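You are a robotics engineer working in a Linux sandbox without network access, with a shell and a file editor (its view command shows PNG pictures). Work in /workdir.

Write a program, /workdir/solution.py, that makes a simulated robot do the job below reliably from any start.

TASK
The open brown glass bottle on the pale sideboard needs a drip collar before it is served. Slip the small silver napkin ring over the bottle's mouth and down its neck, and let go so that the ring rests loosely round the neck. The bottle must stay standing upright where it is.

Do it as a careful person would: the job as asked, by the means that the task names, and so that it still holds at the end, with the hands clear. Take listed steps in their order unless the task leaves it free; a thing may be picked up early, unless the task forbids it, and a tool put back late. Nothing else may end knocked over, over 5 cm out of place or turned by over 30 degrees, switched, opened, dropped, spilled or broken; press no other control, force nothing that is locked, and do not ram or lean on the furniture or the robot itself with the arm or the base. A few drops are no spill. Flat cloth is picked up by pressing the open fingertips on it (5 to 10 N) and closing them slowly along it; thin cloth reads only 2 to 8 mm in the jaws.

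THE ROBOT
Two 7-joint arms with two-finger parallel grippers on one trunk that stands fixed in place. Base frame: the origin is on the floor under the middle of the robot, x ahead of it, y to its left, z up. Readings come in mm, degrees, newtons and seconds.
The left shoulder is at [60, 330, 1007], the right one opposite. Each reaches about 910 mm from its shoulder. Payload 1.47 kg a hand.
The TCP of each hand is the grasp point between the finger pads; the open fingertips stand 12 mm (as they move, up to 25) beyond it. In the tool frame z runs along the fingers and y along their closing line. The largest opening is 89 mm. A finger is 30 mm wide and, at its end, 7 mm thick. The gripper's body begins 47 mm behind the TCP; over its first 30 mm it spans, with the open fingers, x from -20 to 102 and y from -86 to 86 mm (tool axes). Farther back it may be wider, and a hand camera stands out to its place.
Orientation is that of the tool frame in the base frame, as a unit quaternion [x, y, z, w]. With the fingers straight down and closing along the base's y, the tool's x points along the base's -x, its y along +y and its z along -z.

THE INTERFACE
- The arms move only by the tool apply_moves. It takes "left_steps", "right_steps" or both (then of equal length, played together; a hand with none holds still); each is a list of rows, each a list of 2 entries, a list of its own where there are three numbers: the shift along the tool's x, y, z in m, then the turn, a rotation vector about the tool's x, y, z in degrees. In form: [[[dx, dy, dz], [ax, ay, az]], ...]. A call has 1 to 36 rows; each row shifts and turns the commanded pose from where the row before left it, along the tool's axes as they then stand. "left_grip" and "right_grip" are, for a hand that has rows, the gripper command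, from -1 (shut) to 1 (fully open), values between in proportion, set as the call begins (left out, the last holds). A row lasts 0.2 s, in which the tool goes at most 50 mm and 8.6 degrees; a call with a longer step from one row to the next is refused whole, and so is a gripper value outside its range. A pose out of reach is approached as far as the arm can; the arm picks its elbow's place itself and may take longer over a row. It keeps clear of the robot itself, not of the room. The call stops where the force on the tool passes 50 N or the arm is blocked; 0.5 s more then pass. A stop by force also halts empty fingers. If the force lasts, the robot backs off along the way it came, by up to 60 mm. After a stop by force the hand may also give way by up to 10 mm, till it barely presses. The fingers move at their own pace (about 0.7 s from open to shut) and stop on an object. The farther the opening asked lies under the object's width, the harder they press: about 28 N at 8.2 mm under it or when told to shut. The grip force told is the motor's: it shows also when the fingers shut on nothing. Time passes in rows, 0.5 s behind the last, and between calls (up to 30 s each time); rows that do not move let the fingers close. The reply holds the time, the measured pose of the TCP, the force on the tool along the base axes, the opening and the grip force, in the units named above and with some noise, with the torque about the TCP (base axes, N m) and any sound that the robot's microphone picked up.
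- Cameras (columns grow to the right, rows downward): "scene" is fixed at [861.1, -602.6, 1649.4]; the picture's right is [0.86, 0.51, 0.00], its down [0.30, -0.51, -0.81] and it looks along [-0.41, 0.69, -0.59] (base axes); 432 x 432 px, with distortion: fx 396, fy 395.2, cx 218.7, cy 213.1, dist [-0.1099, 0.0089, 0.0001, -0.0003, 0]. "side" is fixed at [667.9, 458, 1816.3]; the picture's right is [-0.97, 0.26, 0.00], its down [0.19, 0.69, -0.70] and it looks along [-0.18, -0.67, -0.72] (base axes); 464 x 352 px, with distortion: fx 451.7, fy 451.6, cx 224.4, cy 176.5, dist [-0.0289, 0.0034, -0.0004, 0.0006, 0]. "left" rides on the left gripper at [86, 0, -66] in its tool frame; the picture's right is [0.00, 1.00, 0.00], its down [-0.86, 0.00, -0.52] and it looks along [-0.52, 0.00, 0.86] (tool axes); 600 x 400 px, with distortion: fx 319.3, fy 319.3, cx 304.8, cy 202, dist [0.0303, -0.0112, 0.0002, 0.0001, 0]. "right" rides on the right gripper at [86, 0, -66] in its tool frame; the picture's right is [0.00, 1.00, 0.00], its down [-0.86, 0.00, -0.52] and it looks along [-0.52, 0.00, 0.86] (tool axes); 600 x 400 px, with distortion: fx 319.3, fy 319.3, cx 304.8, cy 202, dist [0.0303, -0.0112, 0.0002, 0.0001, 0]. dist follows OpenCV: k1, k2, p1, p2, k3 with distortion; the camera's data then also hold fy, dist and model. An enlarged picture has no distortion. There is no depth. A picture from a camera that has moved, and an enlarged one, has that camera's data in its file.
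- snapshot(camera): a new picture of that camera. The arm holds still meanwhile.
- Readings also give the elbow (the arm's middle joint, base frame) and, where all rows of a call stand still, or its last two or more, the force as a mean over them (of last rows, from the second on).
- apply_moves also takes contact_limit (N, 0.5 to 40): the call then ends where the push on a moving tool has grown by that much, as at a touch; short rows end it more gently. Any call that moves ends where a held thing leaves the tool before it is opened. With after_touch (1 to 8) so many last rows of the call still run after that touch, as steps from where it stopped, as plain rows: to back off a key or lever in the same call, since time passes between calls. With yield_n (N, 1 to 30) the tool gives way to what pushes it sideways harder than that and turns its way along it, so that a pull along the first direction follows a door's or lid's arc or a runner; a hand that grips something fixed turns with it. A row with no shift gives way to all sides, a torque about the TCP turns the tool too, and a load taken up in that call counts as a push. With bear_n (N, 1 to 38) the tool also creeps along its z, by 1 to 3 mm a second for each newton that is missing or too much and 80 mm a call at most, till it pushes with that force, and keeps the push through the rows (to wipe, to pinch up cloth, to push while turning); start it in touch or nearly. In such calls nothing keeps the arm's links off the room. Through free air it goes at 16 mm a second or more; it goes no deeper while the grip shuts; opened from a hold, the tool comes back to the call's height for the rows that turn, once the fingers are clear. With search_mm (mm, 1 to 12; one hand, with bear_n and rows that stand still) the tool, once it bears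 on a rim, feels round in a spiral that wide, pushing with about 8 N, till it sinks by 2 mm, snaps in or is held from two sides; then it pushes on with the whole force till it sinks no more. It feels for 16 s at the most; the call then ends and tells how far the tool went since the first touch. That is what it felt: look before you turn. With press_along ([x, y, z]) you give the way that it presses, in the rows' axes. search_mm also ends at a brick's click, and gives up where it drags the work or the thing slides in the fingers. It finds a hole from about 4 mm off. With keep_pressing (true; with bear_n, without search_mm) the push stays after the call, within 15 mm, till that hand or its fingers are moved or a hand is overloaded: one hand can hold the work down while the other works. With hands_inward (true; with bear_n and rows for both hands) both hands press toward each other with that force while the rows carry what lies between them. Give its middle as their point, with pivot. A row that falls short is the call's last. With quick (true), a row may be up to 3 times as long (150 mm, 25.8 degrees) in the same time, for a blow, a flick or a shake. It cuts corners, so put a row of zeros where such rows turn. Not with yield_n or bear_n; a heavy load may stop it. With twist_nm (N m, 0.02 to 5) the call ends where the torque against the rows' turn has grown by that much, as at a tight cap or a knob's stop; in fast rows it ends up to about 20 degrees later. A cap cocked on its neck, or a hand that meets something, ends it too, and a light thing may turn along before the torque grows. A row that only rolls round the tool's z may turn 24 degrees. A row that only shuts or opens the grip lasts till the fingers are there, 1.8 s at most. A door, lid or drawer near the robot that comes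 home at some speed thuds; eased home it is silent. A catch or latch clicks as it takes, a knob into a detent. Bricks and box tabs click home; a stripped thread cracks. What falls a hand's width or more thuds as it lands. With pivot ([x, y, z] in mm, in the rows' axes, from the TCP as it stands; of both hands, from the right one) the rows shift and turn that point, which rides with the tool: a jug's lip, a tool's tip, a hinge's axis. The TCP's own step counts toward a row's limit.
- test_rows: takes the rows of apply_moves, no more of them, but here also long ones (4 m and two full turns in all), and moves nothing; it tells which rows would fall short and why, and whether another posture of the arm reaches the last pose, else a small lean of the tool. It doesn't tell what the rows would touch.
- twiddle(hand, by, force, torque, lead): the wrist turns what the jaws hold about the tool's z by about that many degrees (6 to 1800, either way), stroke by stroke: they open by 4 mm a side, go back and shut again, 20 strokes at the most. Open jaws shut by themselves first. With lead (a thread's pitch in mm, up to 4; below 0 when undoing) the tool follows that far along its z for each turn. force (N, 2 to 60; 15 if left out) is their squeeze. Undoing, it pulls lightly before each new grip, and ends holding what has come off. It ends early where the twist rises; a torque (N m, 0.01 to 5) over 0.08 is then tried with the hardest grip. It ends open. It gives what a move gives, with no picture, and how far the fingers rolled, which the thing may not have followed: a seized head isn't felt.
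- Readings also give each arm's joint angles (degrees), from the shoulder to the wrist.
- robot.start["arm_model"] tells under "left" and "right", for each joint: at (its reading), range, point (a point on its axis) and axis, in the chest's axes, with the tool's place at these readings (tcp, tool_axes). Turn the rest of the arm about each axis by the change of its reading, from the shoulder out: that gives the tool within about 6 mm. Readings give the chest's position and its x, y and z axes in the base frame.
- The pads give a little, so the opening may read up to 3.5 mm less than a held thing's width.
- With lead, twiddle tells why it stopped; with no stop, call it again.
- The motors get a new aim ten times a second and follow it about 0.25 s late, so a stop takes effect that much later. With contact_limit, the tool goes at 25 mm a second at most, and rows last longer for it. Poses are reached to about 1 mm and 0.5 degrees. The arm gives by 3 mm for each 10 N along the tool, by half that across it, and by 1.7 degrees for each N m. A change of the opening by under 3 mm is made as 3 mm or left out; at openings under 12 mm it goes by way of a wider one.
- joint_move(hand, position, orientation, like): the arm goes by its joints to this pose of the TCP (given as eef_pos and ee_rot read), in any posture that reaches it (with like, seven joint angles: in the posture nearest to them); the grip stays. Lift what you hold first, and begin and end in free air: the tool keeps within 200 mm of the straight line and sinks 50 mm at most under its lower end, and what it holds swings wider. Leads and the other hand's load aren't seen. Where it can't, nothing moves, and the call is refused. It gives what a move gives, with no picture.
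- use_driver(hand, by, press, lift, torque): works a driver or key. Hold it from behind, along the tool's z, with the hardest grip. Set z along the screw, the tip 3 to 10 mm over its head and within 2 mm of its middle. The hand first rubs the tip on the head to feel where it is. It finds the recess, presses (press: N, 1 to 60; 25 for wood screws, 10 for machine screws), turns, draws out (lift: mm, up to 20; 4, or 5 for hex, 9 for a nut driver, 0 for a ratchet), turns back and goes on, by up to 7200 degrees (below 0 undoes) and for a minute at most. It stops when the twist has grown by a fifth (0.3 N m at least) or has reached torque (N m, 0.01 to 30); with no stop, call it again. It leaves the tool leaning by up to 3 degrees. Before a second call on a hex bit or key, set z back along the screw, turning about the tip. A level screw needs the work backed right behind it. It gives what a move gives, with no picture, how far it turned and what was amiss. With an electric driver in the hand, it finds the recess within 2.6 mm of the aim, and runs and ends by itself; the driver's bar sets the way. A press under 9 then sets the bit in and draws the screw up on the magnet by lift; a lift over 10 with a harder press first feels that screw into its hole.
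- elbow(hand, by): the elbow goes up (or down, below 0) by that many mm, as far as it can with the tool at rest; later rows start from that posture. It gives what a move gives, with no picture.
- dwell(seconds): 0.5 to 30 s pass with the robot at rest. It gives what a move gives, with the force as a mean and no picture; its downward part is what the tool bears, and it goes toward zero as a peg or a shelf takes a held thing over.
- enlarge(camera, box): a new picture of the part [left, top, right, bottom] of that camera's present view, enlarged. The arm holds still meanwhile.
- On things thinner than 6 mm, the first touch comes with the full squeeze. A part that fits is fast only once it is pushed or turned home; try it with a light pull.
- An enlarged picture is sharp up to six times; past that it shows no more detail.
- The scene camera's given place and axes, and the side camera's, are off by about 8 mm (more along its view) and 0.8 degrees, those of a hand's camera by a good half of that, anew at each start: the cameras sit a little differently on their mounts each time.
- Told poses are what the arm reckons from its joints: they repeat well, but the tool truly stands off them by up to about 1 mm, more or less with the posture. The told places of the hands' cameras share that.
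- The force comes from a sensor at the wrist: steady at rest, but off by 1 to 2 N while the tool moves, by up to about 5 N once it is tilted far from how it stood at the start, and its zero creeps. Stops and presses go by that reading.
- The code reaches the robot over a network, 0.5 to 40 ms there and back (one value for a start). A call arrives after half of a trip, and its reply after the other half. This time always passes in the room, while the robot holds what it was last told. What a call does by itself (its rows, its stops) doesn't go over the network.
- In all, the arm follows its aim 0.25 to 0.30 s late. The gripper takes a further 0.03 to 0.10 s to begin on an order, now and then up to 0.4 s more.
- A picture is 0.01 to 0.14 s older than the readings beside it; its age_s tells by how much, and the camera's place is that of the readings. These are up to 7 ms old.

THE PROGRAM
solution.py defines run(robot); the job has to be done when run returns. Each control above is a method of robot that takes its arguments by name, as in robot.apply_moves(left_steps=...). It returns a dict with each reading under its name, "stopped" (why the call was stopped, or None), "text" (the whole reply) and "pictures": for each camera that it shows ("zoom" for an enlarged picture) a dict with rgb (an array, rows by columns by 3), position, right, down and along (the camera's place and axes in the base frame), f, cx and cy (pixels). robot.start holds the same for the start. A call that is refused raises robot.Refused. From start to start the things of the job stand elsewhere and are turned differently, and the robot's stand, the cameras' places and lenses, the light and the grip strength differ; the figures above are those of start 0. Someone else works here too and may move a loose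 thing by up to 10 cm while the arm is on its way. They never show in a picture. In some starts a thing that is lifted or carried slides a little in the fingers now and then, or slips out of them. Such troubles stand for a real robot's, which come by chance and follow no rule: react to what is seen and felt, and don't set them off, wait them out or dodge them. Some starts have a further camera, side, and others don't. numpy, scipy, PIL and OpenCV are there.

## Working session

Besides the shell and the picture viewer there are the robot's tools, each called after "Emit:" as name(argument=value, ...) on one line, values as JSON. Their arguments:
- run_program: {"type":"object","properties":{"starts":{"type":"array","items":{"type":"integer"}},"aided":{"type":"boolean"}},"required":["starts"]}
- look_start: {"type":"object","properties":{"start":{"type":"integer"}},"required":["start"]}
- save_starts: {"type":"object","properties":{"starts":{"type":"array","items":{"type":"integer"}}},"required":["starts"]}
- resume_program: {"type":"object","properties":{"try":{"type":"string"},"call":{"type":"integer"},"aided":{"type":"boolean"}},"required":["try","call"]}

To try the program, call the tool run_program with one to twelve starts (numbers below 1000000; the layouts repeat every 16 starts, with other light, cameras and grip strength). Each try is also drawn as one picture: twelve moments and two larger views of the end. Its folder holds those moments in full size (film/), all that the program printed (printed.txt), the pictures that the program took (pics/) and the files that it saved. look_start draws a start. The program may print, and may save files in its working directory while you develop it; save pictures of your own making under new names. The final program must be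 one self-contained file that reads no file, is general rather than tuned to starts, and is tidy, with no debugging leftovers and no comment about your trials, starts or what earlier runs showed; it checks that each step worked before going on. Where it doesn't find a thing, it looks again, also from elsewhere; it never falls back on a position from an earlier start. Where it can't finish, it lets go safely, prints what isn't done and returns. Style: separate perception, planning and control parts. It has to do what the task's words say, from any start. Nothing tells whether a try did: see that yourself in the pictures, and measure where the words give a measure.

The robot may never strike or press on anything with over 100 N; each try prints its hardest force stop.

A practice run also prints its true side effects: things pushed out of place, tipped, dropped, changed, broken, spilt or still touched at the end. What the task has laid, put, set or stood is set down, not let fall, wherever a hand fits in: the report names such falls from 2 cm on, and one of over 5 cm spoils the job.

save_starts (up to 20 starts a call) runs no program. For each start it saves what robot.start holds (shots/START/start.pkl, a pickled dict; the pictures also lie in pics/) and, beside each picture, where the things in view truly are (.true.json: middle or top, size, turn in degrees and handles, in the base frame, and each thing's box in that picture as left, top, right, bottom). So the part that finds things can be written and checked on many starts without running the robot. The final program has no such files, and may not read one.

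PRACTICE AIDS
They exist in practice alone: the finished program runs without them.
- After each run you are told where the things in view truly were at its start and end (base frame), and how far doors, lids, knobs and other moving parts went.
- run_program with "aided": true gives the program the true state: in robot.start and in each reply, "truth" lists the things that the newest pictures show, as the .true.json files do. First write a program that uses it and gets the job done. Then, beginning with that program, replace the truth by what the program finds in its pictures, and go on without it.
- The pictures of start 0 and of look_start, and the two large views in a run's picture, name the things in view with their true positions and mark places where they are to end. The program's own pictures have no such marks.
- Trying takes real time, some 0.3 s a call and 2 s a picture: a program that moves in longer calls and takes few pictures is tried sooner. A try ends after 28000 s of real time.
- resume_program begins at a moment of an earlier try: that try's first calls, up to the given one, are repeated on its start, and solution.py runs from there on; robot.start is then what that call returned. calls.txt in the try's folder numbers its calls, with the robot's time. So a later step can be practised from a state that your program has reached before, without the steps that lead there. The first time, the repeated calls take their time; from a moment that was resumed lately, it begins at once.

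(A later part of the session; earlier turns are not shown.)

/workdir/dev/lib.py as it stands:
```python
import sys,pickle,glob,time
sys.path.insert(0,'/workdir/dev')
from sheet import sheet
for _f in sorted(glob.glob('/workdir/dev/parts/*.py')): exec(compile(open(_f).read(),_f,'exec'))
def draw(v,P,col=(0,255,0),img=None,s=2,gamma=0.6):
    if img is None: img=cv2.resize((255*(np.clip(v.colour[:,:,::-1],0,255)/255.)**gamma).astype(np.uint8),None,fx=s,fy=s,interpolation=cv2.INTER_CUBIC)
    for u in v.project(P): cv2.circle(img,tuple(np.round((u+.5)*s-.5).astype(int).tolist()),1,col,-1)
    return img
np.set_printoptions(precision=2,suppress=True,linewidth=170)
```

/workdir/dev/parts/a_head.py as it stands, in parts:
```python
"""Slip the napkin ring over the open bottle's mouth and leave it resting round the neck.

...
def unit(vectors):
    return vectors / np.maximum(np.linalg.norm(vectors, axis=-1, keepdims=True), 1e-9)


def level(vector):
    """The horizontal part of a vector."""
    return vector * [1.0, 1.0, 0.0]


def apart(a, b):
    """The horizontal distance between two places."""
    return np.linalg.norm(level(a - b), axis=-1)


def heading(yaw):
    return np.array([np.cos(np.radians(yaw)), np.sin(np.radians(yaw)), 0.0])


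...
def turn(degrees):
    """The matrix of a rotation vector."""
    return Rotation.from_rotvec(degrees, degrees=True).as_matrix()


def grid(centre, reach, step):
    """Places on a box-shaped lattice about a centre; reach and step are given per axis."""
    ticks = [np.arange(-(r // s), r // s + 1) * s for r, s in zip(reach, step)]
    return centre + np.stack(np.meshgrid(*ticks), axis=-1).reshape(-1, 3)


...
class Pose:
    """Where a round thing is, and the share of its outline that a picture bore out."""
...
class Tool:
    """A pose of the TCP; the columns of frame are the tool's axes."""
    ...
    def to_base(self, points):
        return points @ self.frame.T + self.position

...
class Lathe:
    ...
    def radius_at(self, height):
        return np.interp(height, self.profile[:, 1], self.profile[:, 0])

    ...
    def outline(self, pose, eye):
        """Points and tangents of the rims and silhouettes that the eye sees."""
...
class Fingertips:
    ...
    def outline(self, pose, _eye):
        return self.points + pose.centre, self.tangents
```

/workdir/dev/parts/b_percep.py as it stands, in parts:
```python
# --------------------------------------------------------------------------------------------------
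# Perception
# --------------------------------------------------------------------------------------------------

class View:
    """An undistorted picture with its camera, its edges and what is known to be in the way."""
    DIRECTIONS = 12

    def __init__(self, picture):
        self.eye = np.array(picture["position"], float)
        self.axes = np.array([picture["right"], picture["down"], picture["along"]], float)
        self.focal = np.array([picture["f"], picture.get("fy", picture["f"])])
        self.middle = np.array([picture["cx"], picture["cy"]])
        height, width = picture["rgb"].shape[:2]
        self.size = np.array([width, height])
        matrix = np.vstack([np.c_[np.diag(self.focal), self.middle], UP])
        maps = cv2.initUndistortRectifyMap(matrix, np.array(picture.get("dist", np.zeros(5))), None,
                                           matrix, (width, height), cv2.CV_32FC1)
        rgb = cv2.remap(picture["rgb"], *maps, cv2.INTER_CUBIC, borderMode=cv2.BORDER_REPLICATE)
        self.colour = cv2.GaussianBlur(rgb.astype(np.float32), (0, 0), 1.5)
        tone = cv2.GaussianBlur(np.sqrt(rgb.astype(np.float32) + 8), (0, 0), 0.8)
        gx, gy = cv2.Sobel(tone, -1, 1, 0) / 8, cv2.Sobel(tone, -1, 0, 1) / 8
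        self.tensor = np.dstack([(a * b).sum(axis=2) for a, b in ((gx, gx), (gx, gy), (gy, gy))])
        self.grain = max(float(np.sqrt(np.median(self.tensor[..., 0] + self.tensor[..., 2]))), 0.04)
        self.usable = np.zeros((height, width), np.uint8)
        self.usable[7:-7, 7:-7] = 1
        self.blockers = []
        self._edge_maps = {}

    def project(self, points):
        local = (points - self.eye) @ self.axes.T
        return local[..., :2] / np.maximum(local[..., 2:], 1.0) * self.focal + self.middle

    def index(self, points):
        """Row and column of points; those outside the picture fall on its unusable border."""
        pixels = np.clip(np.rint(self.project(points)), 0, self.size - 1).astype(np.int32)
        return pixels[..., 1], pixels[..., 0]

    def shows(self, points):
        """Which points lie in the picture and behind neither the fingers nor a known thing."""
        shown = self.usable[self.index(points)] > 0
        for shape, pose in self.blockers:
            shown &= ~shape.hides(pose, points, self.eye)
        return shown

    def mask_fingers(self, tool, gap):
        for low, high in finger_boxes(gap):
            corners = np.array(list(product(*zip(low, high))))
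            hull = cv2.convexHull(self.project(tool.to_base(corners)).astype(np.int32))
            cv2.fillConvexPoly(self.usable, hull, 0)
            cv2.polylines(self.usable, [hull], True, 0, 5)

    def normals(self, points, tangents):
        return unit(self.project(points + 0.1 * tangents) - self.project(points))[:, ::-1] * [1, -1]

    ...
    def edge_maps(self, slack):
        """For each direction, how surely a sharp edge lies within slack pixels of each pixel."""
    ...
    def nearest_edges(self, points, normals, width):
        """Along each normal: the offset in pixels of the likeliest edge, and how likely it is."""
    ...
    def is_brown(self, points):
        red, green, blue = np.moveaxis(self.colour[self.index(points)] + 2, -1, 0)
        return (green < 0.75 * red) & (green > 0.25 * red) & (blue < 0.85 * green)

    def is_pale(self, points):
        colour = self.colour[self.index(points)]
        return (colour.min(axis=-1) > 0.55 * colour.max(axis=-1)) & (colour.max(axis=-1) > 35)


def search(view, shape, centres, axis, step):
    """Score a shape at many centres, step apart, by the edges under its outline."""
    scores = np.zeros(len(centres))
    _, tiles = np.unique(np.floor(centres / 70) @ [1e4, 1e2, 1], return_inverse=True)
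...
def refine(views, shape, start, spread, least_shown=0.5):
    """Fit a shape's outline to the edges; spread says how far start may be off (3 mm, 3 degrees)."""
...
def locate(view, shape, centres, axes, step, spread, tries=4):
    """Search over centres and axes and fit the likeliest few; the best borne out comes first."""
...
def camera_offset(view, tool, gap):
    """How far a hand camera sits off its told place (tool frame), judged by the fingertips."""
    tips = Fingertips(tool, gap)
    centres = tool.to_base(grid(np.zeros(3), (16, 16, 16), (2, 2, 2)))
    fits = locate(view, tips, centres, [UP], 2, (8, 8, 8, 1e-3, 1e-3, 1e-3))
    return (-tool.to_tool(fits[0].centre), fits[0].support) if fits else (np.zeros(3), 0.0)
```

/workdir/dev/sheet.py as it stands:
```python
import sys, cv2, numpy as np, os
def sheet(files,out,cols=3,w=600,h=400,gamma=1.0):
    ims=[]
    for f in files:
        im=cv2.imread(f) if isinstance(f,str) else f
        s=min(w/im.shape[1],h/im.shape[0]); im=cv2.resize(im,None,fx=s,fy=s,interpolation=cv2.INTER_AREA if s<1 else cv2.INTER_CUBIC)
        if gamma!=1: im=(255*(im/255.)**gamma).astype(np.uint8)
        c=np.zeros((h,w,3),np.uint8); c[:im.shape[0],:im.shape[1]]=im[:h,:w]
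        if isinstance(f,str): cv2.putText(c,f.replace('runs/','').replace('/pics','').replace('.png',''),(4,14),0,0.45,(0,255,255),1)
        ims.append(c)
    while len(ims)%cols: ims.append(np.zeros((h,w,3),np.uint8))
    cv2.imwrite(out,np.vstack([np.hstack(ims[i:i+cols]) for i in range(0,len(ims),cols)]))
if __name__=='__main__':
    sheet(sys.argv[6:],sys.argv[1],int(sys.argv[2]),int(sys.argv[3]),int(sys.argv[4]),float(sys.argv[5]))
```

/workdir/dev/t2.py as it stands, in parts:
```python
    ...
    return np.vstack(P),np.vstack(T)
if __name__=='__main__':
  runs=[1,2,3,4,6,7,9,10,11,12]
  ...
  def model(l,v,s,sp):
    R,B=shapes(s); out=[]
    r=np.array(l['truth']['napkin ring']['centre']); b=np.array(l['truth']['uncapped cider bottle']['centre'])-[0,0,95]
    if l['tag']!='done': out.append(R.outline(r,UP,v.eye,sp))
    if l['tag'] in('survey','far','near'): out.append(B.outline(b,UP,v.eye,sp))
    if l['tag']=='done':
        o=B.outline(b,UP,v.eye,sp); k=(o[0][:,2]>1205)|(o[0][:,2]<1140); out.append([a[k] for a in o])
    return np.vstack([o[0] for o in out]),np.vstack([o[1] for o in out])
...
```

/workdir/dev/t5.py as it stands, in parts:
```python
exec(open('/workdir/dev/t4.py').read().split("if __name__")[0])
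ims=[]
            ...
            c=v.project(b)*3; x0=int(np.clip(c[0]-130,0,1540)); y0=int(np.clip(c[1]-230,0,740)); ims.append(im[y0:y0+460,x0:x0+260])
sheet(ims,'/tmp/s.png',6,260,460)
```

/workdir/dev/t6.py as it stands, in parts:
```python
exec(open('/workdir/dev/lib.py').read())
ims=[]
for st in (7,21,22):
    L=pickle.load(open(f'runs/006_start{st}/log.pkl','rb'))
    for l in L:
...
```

View /tmp/a.png

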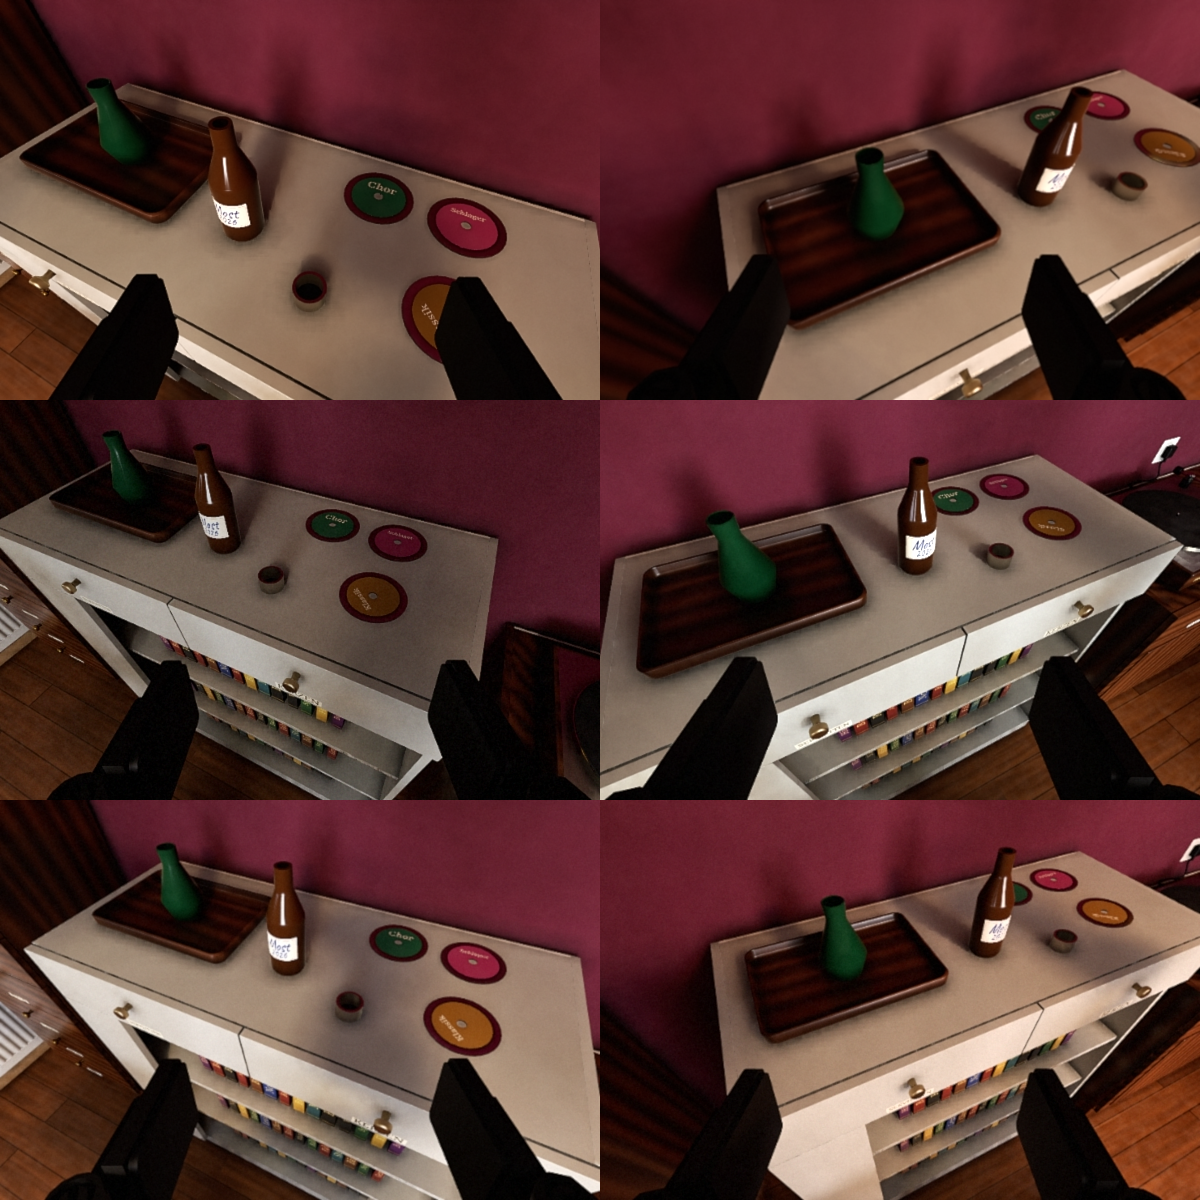

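```bash
cd /workdir; python3 - <<'E'
import re
p='dev/parts/b_percep.py'; s=open(p).read()
s=s.replace('''        return (green < 0.75 * red) & (green > 0.25 * red) & (blue < 0.85 * green)
''','''        return (green < 0.72 * red) & (blue < 1.02 * green)
''')
s=s.replace('''(colour.max(axis=-1) > 35)
''','''(colour.max(axis=-1) > 35)

    def is_bare(self, points):
        """Which points show a pale surface with no edge near."""
        return self.is_pale(points) & (self.edge_maps(2).max(axis=0)[self.index(points)] < 0.6)
''')
s=s.replace('''# Perception
# --------------------------------------------------------------------------------------------------
''','''# Perception
# --------------------------------------------------------------------------------------------------

BORNE_OUT = 0.45  # the least share of an outline that a picture has to bear out

''')
open(p,'w').write(s)
E
cat > dev/parts/c_find.py <<'E'


def upright(shift, height):
    """The spread of a fit that keeps a thing's axis as it is."""
    return shift, shift, height, 1e-3, 1e-3, 1e-3


def circle(radius):
    return np.array([radius * heading(yaw) for yaw in range(0, 360, 20)])


def brownness(view, centres):
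    """How much browner bottles with these middles would be than what lies beside them."""
    heights = np.array([-88, -80, 10, 25, 40, 55, 70, 85])
    aside = unit(np.cross(view.axes[2], UP)) * BOTTLE.radius_at(heights)[:, None]
    inside, beside = (view.is_brown(centres[..., None, :] + np.vstack(
        [UP * heights[:, None] + sign * share * aside for sign in (1, -1)])).mean(axis=-1)
                      for share in (0.5, 1.8))
    return inside - beside


def bottle_fits(view, centres, step, spread):
    """The brown bottles that a view shows among these middles, the best first."""
    centres = centres[view.usable[view.index(centres)] > 0]
    fits = locate(view, BOTTLE, centres[brownness(view, centres) > 0.25], [UP], step, spread, 6)
    return [fit for fit in fits if fit.support >= BORNE_OUT and brownness(view, fit.centre) > 0.25]


def ring_fits(view, places, top, step, height_spread):
    """The rings that a view shows standing or lying at these places of a top, the best first."""
    standing, lying = (level(places) + UP * (top + h) for h in (RING.half, RING.radius - 1))
    fits = locate(view, RING, standing, [UP], step, upright(5, height_spread))
    fits += locate(view, RING, lying, [heading(yaw) for yaw in range(0, 180, 15)], step,
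                   (5, 5, height_spread, 1e-3, 1e-3, 10))
    return sorted((fit for fit in fits if fit.support >= BORNE_OUT), key=lambda fit: -fit.support)


def agreed(fits_by_view, within):
    """The fit that the views agree on best, at the mean of their places; None if there is none."""
    groups = [[one] + [next(near) for near in () ] for one in ()]
    for fits in fits_by_view:
        for one in fits:
            nearby = [[fit for fit in others if np.linalg.norm(fit.centre - one.centre) < within
                       and abs(fit.axis @ one.axis) > 0.8] for others in fits_by_view]
            groups.append([near[0] for near in nearby if near])
    if not groups:
        return None
    group = max(groups, key=lambda fits: sum(fit.support ** 2 for fit in fits))
    best = max(group, key=lambda fit: fit.support)
    return replace(best, centre=np.mean([fit.centre for fit in group], axis=0))
E
cat > dev/t4.py <<'E'
exec(open('/workdir/dev/lib.py').read())
def mkview(l,off=None):
    v=View(l['pic']); t=Tool(l['p'],l['R']); o,s=camera_offset(v,t,l['gap']) if off is None else (off,0)
    v.eye=v.eye+t.frame@o; v.mask_fingers(t,l['gap']); v.tool=t; return v,o,s
def tr(l):
    return l['truth']['napkin ring'],np.array(l['truth']['napkin ring']['centre']),np.array(l['truth']['uncapped cider bottle']['centre'])
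if __name__=='__main__':
  ims=[]
  for st in (7,13,15,21,22):
    L=pickle.load(open(f'runs/006_start{st}/log.pkl','rb')); V=[]
    for l in L:
        if l['tag']=='lookout' and l['cam']!='scene':
            v,o,s=mkview(l); V.append(v)
    _,r,b=tr(l); t0=time.time()
    FB=[bottle_fits(v,grid(np.array([700,0,1050.]),(350,600,300),(8,8,20)),8,upright(20,20)) for v in V]
    B=agreed(FB,30); print(st,'bottle',B.centre-b,round(B.support,2),round(time.time()-t0,1))
    for v,F in zip(V,FB): print('    B',*[f'{np.round(f.centre-b)} {f.support:.2f} {brownness(v,f.centre):.2f}|' for f in F[:6]])
    for v,F in zip(V,FB):
        v.eye=v.eye+B.centre-F[0].centre
        t0=time.time(); v.blockers=[(BOTTLE,B)]
        pl=grid(B.centre-95*UP,(350,450,0),(3,3,1)); pl=pl[v.shows(pl+13*UP)]
        pl=pl[v.is_bare(pl[:,None]+circle(50)).mean(axis=1)>0.3]
        F=ring_fits(v,pl,B.centre[2]-95,3,2)
        print('    R',round(time.time()-t0,1),*[f'{np.round(f.centre-r)[:2]} {f.tilt:.0f} {f.support:.2f} |' for f in F[:5]])
        if st in (7,21,22):
            im=(v.colour[:,:,::-1]).astype(np.uint8).copy(); P=grid(B.centre-95*UP,(350,450,0),(4,4,1)); rr,cc=v.index(P[v.is_bare(P)]); im[rr,cc]=(0,255,0); ims.append(im)
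  sheet(ims,'/tmp/a.png',2)
E
python3 dev/t4.py
```

```text
7 bottle [-0.34 -9.73  2.52] 0.7 2.8
    B [-7. -8.  8.] 0.64 0.31| [-209.  260. -183.] 0.52 0.38| [-208.  261. -185.] 0.51 0.38|
    B [  6. -11.  -3.] 0.70 0.44| [ 14. -22.  -9.] 0.63 0.44| [ 1. -4.  1.] 0.52 0.56| [-205. -131. -177.] 0.50 0.50| [-205. -137. -190.] 0.49 0.50|
    R 2.4 [ 5. -2.] 0 0.75 | [-112.  369.] 90 0.65 | [-111.  377.] 90 0.64 | [-109.  400.] 90 0.60 |
    R 2.4 [-139.  140.] 90 0.75 | [-139.  159.] 90 0.61 | [-3. -9.] 0 0.60 | [-136.  125.] 90 0.50 |
13 bottle [ 6.05  3.6  -2.67] 0.68 2.7
    B [ 5. 12.  0.] 0.68 0.44| [ 5. 12.  1.] 0.67 0.44| [2. 9. 4.] 0.54 0.50| [ 17.  26. -16.] 0.49 0.38| [ 68.  77. -38.] 0.48 0.31| [ 65.  74. -36.] 0.45 0.31|
    B [ 7. -5. -6.] 0.67 0.62| [ 7. -5. -6.] 0.67 0.62| [10. -7. -7.] 0.64 0.62| [-244. -257. -118.] 0.51 0.44| [-245. -254.  -80.] 0.49 0.50|
    R 3.2 [-190.  297.] 90 0.85 | [-190.  300.] 90 0.76 | [-185.  323.] 90 0.75 | [-183.  335.] 90 0.71 | [ 4. -3.] 0 0.59 |
    R 3.1 [-182.   59.] 90 0.82 | [-184.   50.] 90 0.79 | [-160.  -45.] 90 0.70 | [0. 7.] 0 0.57 | [-169. -172.] 90 0.53 |
15 bottle [ 8.73 -3.92 -3.29] 0.71 2.6
    B [-243.   -1.  -51.] 0.56 0.31| [-250.  -43.  -64.] 0.46 0.38|
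    B [ 9. -4. -3.] 0.71 0.62| [ 9. -4. -3.] 0.70 0.62| [10. -5. -5.] 0.68 0.62| [-218. -304. -146.] 0.49 0.31|
    R 2.0 [89. 95.] 90 0.68 | [336. 214.] 90 0.48 |
    R 2.7 [256.  73.] 90 0.60 | [ 6. -5.] 0 0.59 | [266.  68.] 90 0.54 | [-173.  129.] 90 0.54 | [-117.  169.] 90 0.51 |
21 bottle [ 7.61  0.7  -3.56] 0.7 2.7
    B [ 7.  3. -3.] 0.70 0.62| [ 6.  3. -3.] 0.70 0.62| [ 8.  4. -3.] 0.68 0.62| [-234.  361. -200.] 0.53 0.50|
    B [ 9. -2. -4.] 0.68 0.62| [ 9. -2. -4.] 0.68 0.62| [ 22.  -9. -11.] 0.62 0.75|
    R 3.0 [-170.  440.] 90 0.87 | [-187.  412.] 90 0.80 | [-166.  453.] 90 0.77 | [-189.  407.] 90 0.72 | [ 6. -3.] 0 0.60 |
    R 3.1 [-139.  189.] 90 0.66 | [4. 1.] 0 0.62 | [-136.  182.] 90 0.53 | [-122. -264.] 90 0.50 |
22 bottle [ 7.64  1.01 -4.92] 0.71 2.7
    B [ 9.  7. -5.] 0.71 0.44| [ 9.  6. -5.] 0.71 0.44| [ 8.  6. -4.] 0.58 0.44|
    B [ 7. -5. -5.] 0.71 0.38| [-267. -186.  -92.] 0.69 0.38| [-267. -184.  -91.] 0.68 0.38| [-267. -182.  -90.] 0.66 0.44|
    R 3.1 [-162.  589.] 90 0.73 | [-172.  553.] 90 0.63 | [-253.  467.] 90 0.62 | [-282.  424.] 90 0.61 | [ 4. -4.] 0 0.56 |
    R 3.1 [-232.  218.] 90 0.81 | [-177.    8.] 90 0.73 | [5. 2.] 0 0.66 | [-194.   69.] 90 0.61 | [-176.    2.] 90 0.56 |
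```

View /tmp/a.png

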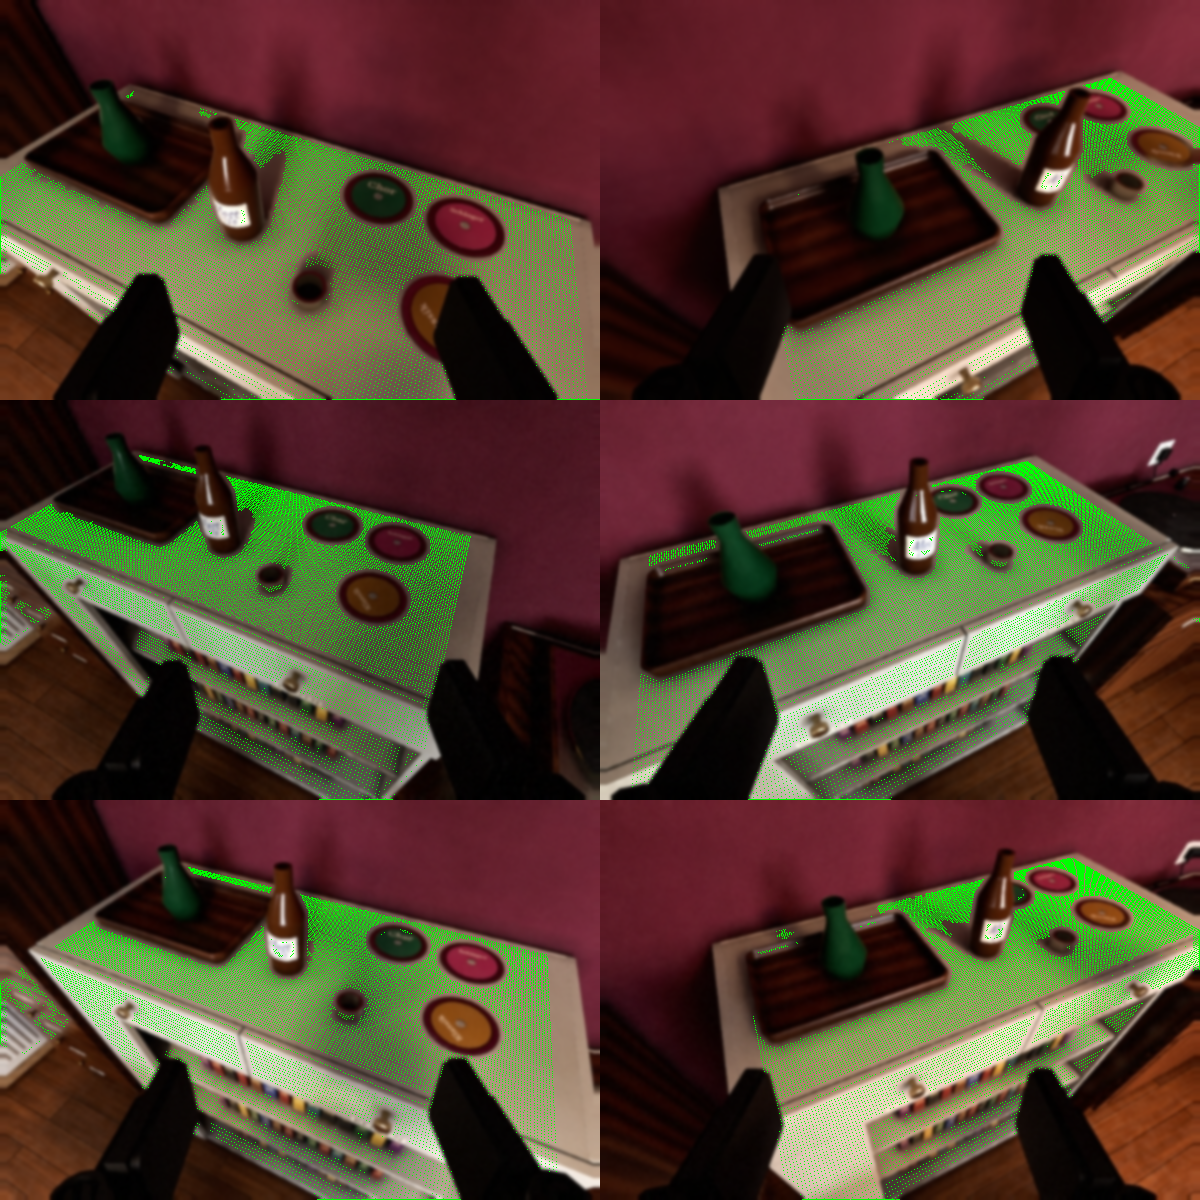

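```bash
cd /workdir; cat > dev/t6.py <<'E'
exec(open('/workdir/dev/t4.py').read().split("if __name__")[0])
ims=[]
heights = np.array([-88, -80, 10, 25, 40, 55, 70, 85])
for st in (7,15,22):
    L=pickle.load(open(f'runs/006_start{st}/log.pkl','rb'))
    for l in L:
        if l['tag']=='lookout' and l['cam']!='scene':
            v,o,s=mkview(l); _,r,b=tr(l)
            f=locate(v,BOTTLE,grid(b,(24,24,24),(4,4,8)),[UP],4,upright(20,20))[0]
            aside = unit(np.cross(v.axes[2], UP)) * BOTTLE.radius_at(heights)[:, None]
            print(st,f.centre-b,round(f.support,2),brownness(v,f.centre))
            for sh in (0.5,-1.8): print('   ',*[tuple(c) for c in v.colour[v.index(f.centre+UP*heights[:,None]+sh*aside)].astype(int).tolist()])
            im=draw(v,BOTTLE.outline(f,v.eye)[0][::2],s=3)
            c=v.project(b)*3; x0=int(np.clip(c[0]-130,0,1540)); y0=int(np.clip(c[1]-230,0,740)); ims.append(im[y0:y0+460,x0:x0+260])
sheet(ims,'/tmp/s.png',6,260,460)
E
python3 dev/t6.py
```

```text
7 [ 5.7   3.41 -3.17] 0.7 0.25
    (52, 22, 9) (50, 20, 6) (45, 9, 2) (44, 9, 2) (44, 9, 1) (46, 13, 2) (49, 14, 2) (49, 14, 3)
    (138, 113, 92) (138, 113, 93) (26, 4, 2) (44, 8, 3) (24, 2, 1) (44, 11, 4) (37, 7, 2) (38, 12, 4)
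7 [  6.25 -11.04  -3.06] 0.7 0.4375
    (248, 241, 221) (253, 251, 231) (199, 180, 171) (201, 185, 176) (179, 155, 144) (71, 28, 7) (71, 27, 5) (70, 26, 7)
    (89, 64, 52) (66, 41, 34) (144, 108, 88) (131, 99, 81) (26, 23, 12) (40, 42, 27) (46, 28, 19) (127, 94, 76)
15 [ 3.95  9.32 -3.25] 0.69 0.0625
    (31, 8, 2) (35, 11, 3) (33, 5, 1) (32, 6, 1) (36, 7, 2) (33, 7, 1) (32, 7, 1) (34, 8, 2)
    (124, 103, 89) (121, 101, 87) (17, 3, 2) (11, 1, 1) (14, 2, 1) (9, 1, 1) (11, 4, 3) (62, 41, 36)
15 [ 8.87 -4.16 -3.35] 0.69 0.625
    (231, 228, 223) (232, 231, 228) (71, 32, 10) (73, 34, 14) (91, 58, 40) (65, 25, 4) (65, 25, 4) (53, 18, 4)
    (111, 90, 74) (102, 80, 67) (85, 60, 49) (121, 96, 80) (133, 107, 90) (137, 111, 94) (136, 111, 93) (71, 43, 38)
22 [ 8.23  6.32 -4.69] 0.71 0.4375
    (91, 66, 55) (186, 172, 162) (59, 18, 3) (61, 21, 4) (62, 22, 5) (62, 23, 5) (63, 23, 5) (65, 25, 5)
    (147, 124, 106) (144, 119, 103) (26, 4, 2) (28, 4, 1) (39, 15, 7) (113, 83, 67) (76, 45, 37) (85, 28, 40)
22 [ 6.59 -4.67 -4.8 ] 0.71 0.375
    (97, 58, 40) (206, 183, 172) (170, 136, 120) (166, 130, 115) (157, 120, 103) (102, 56, 37) (83, 34, 7) (84, 34, 10)
    (99, 70, 58) (72, 46, 39) (107, 80, 73) (113, 85, 76) (117, 87, 76) (109, 72, 61) (85, 26, 33) (102, 31, 40)
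```

View /tmp/s.png

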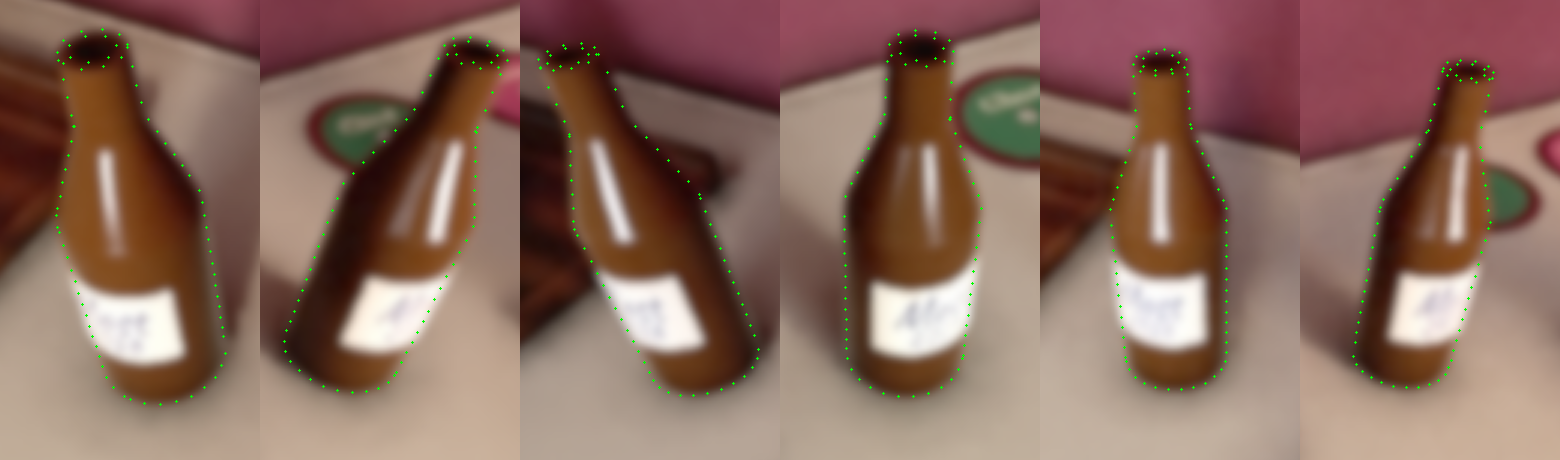

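```bash
cd /workdir; python3 - <<'E'
p='dev/parts/b_percep.py'; s=open(p).read()
s=s.replace("(green < 0.72 * red) & (blue < 1.02 * green)","(green < 0.72 * red) & (blue < 0.9 * green)")
s=s.replace('''        self.blockers = []
''','''        self.blockers = []
        self.tool = None
''')
open(p,'w').write(s)
E
cat > dev/parts/c_find.py <<'E'


def upright(shift, height):
    """The spread of a fit that keeps a thing's axis as it is."""
    return shift, shift, height, 1e-3, 1e-3, 1e-3


def round_about(places, radius):
    """A level circle of points about each place."""
    return places[..., None, :] + np.array([radius * heading(yaw) for yaw in range(0, 360, 20)])


def bottle_fits(view, centres, step, spread):
    """The brown bottles on a pale top that a view shows among these middles, the best first."""
    heights = np.linspace(-10, 85, 6)[:, None]
    aside = unit(np.cross(view.axes[2], UP)) * BOTTLE.radius_at(heights)
    body = np.vstack([UP * heights + share * aside for share in (-0.6, 0, 0.6)])

    def likely(middles):
        middles = middles[view.is_brown(middles[:, None] + body).mean(axis=1) > 0.4]
        return middles[view.is_pale(round_about(middles - BOTTLE.half * UP, 55)).mean(axis=1) > 0.3]

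    fits = locate(view, BOTTLE, likely(centres[view.shows(centres)]), [UP], step, spread, tries=6)
    return [fit for fit in fits if len(likely(fit.centre[None]))]
E
cat > dev/t6.py <<'E'
exec(open('/workdir/dev/t4.py').read().split("if __name__")[0])
def held_ring(view):
    tool=view.tool
    centres=tool.to_base(grid(np.array([-8.,0,8]),(16,2,16),(2,2,2)))
    axes=[turn(tool.frame[:,1]*a)@UP for a in range(-30,31,10)]
    return locate(view,RING,centres,axes,2,(3,3,3,6,6,6),tries=3)[0]
for st in range(1,13):
    L=pickle.load(open(f'runs/003_start{st}/log.pkl','rb')); off=None; out=[]
    for l in L:
        if l['tag']=='near' and off is None: _,off,s=mkview(l)
        if l['tag'] in ('lift','high','before','over','half','down','done'):
            v,_,_=mkview(l,off); t,r,b=tr(l); t0=time.time()
            if l['tag']=='done':
                B=refine([v],BOTTLE,Pose(b+[1,1,0],UP),upright(5,1)); v.blockers=[(BOTTLE,B)]
                f=locate(v,RING,grid(B.centre+63*UP,(4,4,2),(2,2,2)),[UP],2,(3,3,2,5,5,5))[0]
                out.append(f"done {f.centre-r} {f.tilt:.0f}/{t['tilt']} {f.support:.2f} B {B.centre-b} {B.support:.2f}"); continue
            if l['gap']<20: continue
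            f=held_ring(v); o=f"{l['tag']} {f.centre-r} {f.tilt:.0f}/{t['tilt']} {f.support:.2f}"
            if l['tag'] in('before','over','half'):
                v.blockers=[(RING,f)]
                F=locate(v,BOTTLE,grid(b+[3,-5,0],(15,15,0),(2,2,1)),[UP],2,upright(5,1))
                o+=f" B {F[0].centre-b} {F[0].support:.2f} REL {((F[0].centre-b)-(f.centre-r))[:2]} 2nd "+' '.join(f'{g.support:.2f}' for g in F if apart(g.centre,F[0].centre)>2)
            out.append(o)
    print(st); 
    for o in (out if st in (1,8) else [o for o in out if o[:4] in ('befo','over','done')]): print('   ',o)
E
python3 dev/t6.py
```

```text
1
    lift [-0.43  0.09 -0.72] 1/0 0.90
    high [-0.57  0.65 -0.16] 1/1 0.83
    before [-0.74  0.11 -0.45] 1/1 0.85 B [-0.34  0.51 -0.97] 0.62 REL [0.4  0.39] 2nd 0.34 0.32 0.14
    over [-0.    0.43 -0.63] 0/0 0.87 B [-0.66  0.38  0.64] 0.65 REL [-0.66 -0.05] 2nd 0.43 0.40 0.25
    over [ 0.18  0.42 -0.67] 0/0 0.87 B [-0.43  0.14  0.36] 0.67 REL [-0.61 -0.28] 2nd 0.43 0.23 0.16
    half [-0.36 -0.04 -1.04] 1/0 0.85 B [-0.39  0.32  1.24] 0.61 REL [-0.03  0.36] 2nd 0.37 0.27 0.23
    down [  3.79  -2.37 -10.44] 6/0 0.48
    done [ 0.   -0.08 -2.26] 1/1 0.80 B [-0.5   0.11 -0.48] 0.59
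2
    before [ 0.69  0.26 -0.52] 2/0 0.70 B [ 1.06  0.17 -0.8 ] 0.48 REL [ 0.37 -0.1 ] 2nd 0.34 0.31 0.18
    over [ 0.95  0.3  -0.79] 1/1 0.73 B [ 1.42 -0.06 -2.  ] 0.55 REL [ 0.47 -0.36] 2nd 0.22 0.20 0.17
    over [ 0.85 -0.42 -0.74] 1/1 0.71 B [ 1.44  0.1  -1.87] 0.55 REL [0.59 0.52] 2nd 0.21 0.15 0.11
    done [ 1.9   0.38 -1.38] 2/1 0.72 B [-1.14  1.02  1.4 ] 0.52
3
    before [0.51 0.01 0.27] 0/0 0.87 B [ 2.   -0.79 -1.79] 0.62 REL [ 1.49 -0.8 ] 2nd 0.42 0.36 0.15
    over [0.61 0.12 0.13] 1/0 0.87 B [0.31 0.04 1.1 ] 0.65 REL [-0.3  -0.08] 2nd 0.45 0.28 0.25
    over [ 0.18 -0.19 -0.19] 0/0 0.88 B [0.36 0.06 0.87] 0.65 REL [0.18 0.26] 2nd 0.45 0.33 0.25
    done [ 0.95  0.54 -1.  ] 1/2 0.83 B [ 0.21 -0.05  0.53] 0.54
4
    before [ 1.01  0.45 -0.42] 1/0 0.77 B [ 1.6   1.61 -1.45] 0.56 REL [0.58 1.16] 2nd 0.41 0.40 0.22
    over [ 0.35  0.07 -0.3 ] 0/1 0.81 B [ 0.83  0.79 -1.06] 0.52 REL [0.48 0.71] 2nd 0.24 0.20 0.15
    over [ 0.23  0.2  -1.07] 1/0 0.81 B [ 1.32  0.48 -1.3 ] 0.50 REL [1.09 0.27] 2nd 0.40 0.20 0.14
    done [ 1.15  0.17 -0.56] 1/2 0.76 B [ 1.11  1.16 -0.54] 0.47
5
    before [-0.36 -0.05  0.5 ] 0/0 0.75 B [-5.55 -4.56 -0.24] 0.19 REL [-5.19 -4.51] 2nd 0.18 0.16 0.16
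    over [ 0.09  0.51 -0.12] 1/0 0.78 B [7.77 2.37 0.  ] 0.31 REL [7.68 1.87] 2nd 0.25 0.22 0.18
    over [0.24 0.84 0.58] 1/0 0.78 B [ 7.55  2.2  -0.21] 0.33 REL [7.31 1.36] 2nd 0.27 0.19 0.17
    over [ 0.05 -0.21 -0.27] 1/0 0.79 B [ 7.19  2.02 -0.51] 0.33 REL [7.13 2.23] 2nd 0.25 0.19 0.17
    done [228.13  28.9   75.91] 2/90 0.08 B [1.8  2.33 0.61] 0.16
6
    before [ 0.23 -0.36  0.89] 1/0 0.80 B [1.3  0.23 0.7 ] 0.58 REL [1.07 0.59] 2nd 0.45 0.31 0.25
    over [-0.26 -0.03  0.19] 1/0 0.82 B [ 0.27 -0.43  2.1 ] 0.50 REL [ 0.53 -0.41] 2nd 0.43 0.27 0.20
    over [ 0.41  0.48 -0.13] 1/0 0.82 B [ 0.36 -0.09  1.36] 0.51 REL [-0.05 -0.57] 2nd 0.43 0.26 0.24
    done [0.41 0.18 0.32] 2/2 0.79 B [1.   0.09 0.75] 0.48
7
    before [-0.73 -0.41 -0.08] 0/0 0.84 B [ 0.06 -0.43 -1.11] 0.68 REL [ 0.79 -0.01] 2nd 0.38 0.31 0.13
    over [-1.72 -0.06 -1.04] 0/0 0.88 B [-1.36 -0.31  0.38] 0.62 REL [ 0.36 -0.25] 2nd 0.39 0.32 0.21
    over [-0.82  0.05 -0.64] 0/0 0.88 B [-1.24 -0.4   0.55] 0.61 REL [-0.42 -0.45] 2nd 0.34 0.24 0.19
    done [-1.26 -0.15 -1.23] 1/2 0.82 B [-0.82  0.48 -0.49] 0.59
8
    lift [1.17 1.44 0.63] 1/1 0.87
9
    before [ 0.9   0.9  -0.14] 1/0 0.80 B [ 1.01 -0.72 -1.18] 0.56 REL [ 0.11 -1.61] 2nd 0.34 0.29 0.22
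    over [ 0.11  1.59 -0.99] 1/0 0.83 B [0.38 0.85 0.8 ] 0.58 REL [ 0.27 -0.74] 2nd 0.27 0.18 0.16
    over [ 0.73  1.02 -0.84] 0/1 0.81 B [0.43 0.72 0.26] 0.60 REL [-0.3 -0.3] 2nd 0.38 0.31 0.25
    done [ 0.79  0.21 -1.89] 2/2 0.78 B [ 2.33 -1.42 -1.67] 0.49
10
    before [-0.97 -0.39  0.41] 0/0 0.85 B [ 1.09 -1.59 -1.24] 0.66 REL [ 2.06 -1.19] 2nd 0.37 0.30 0.25
    over [-0.89 -1.51 -0.15] 1/0 0.89 B [-0.69 -1.1   1.2 ] 0.62 REL [0.2  0.42] 2nd 0.43 0.39 0.15
    over [ 0.09 -0.53 -0.09] 1/0 0.88 B [-0.07 -0.97  0.76] 0.63 REL [-0.16 -0.44] 2nd 0.42 0.22 0.14
    done [ 0.06 -1.08  0.04] 3/3 0.76 B [ 0.68 -1.52 -0.17] 0.55
11
    before [-0.24  0.08  0.96] 1/0 0.77 B [-0.64  1.21 -0.72] 0.52 REL [-0.4   1.14] 2nd 0.38 0.36 0.17
    over [ 0.07  0.29 -0.27] 1/0 0.79 B [-0.69  0.08  1.12] 0.53 REL [-0.76 -0.21] 2nd 0.42 0.19 0.11
    over [-0.13 -0.42  0.05] 1/0 0.76 B [-0.76  0.    1.15] 0.56 REL [-0.64  0.42] 2nd 0.41 0.18 0.17
    done [-0.63  0.33 -1.07] 1/1 0.72 B [-0.69  0.94 -0.2 ] 0.46
12
    before [-0.76  1.19  1.13] 0/0 0.73 B [ 0.13  1.31 -1.45] 0.58 REL [0.89 0.11] 2nd 0.40 0.34 0.14
    over [-0.42  1.39  0.38] 1/0 0.78 B [-0.3   0.59 -0.04] 0.58 REL [ 0.12 -0.8 ] 2nd 0.27 0.21 0.17
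    over [-0.28  1.66 -0.05] 1/0 0.78 B [-0.16  0.86 -0.27] 0.63 REL [ 0.12 -0.8 ] 2nd 0.23 0.17 0.14
    done [-0.33  0.74 -1.08] 3/2 0.76 B [ 0.29  1.87 -0.49] 0.50
```

```bash
cd /workdir; cat > dev/t7.py <<'E'
exec(open('/workdir/dev/t4.py').read().split("if __name__")[0])
ims=[]
for st in (4,11):
    L=pickle.load(open(f'runs/003_start{st}/log.pkl','rb')); off=None; seen=set()
    for l in L:
        if l['tag']=='near' and off is None: _,off,s=mkview(l)
        if l['tag'] in ('before','over','done') and l['tag'] not in seen:
            seen.add(l['tag']); v,_,_=mkview(l,off); t,r,b=tr(l)
            f=refine([v],RING,Pose(r,UP),(3,3,3,5,5,5)); v.blockers=[(RING,f)]
            B=refine([v],BOTTLE,Pose(b,UP),upright(5,1))
            P,T=BOTTLE.outline(B,v.eye); s=v.shows(P); P,T=P[s],T[s]; o,m=v.nearest_edges(P,v.normals(P,T),1.0)
            v.colour=cv2.undistort(l['pic']['rgb'],np.vstack([np.c_[np.diag(v.focal),v.middle],UP]),np.array(l['pic']['dist'])).astype('f4')
            im=draw(v,P[m>0.4],s=3); im=draw(v,P[m<=0.4],(0,0,255),im,s=3)
            c=v.project(b+50*UP)*3; x0=int(np.clip(c[0]-250,0,1300)); y0=int(np.clip(c[1]-270,0,660)); ims.append(im[y0:y0+540,x0:x0+500])
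sheet(ims,'/tmp/s.png',3,500,540)
E
python3 dev/t7.py
```

```text
(no output)
```

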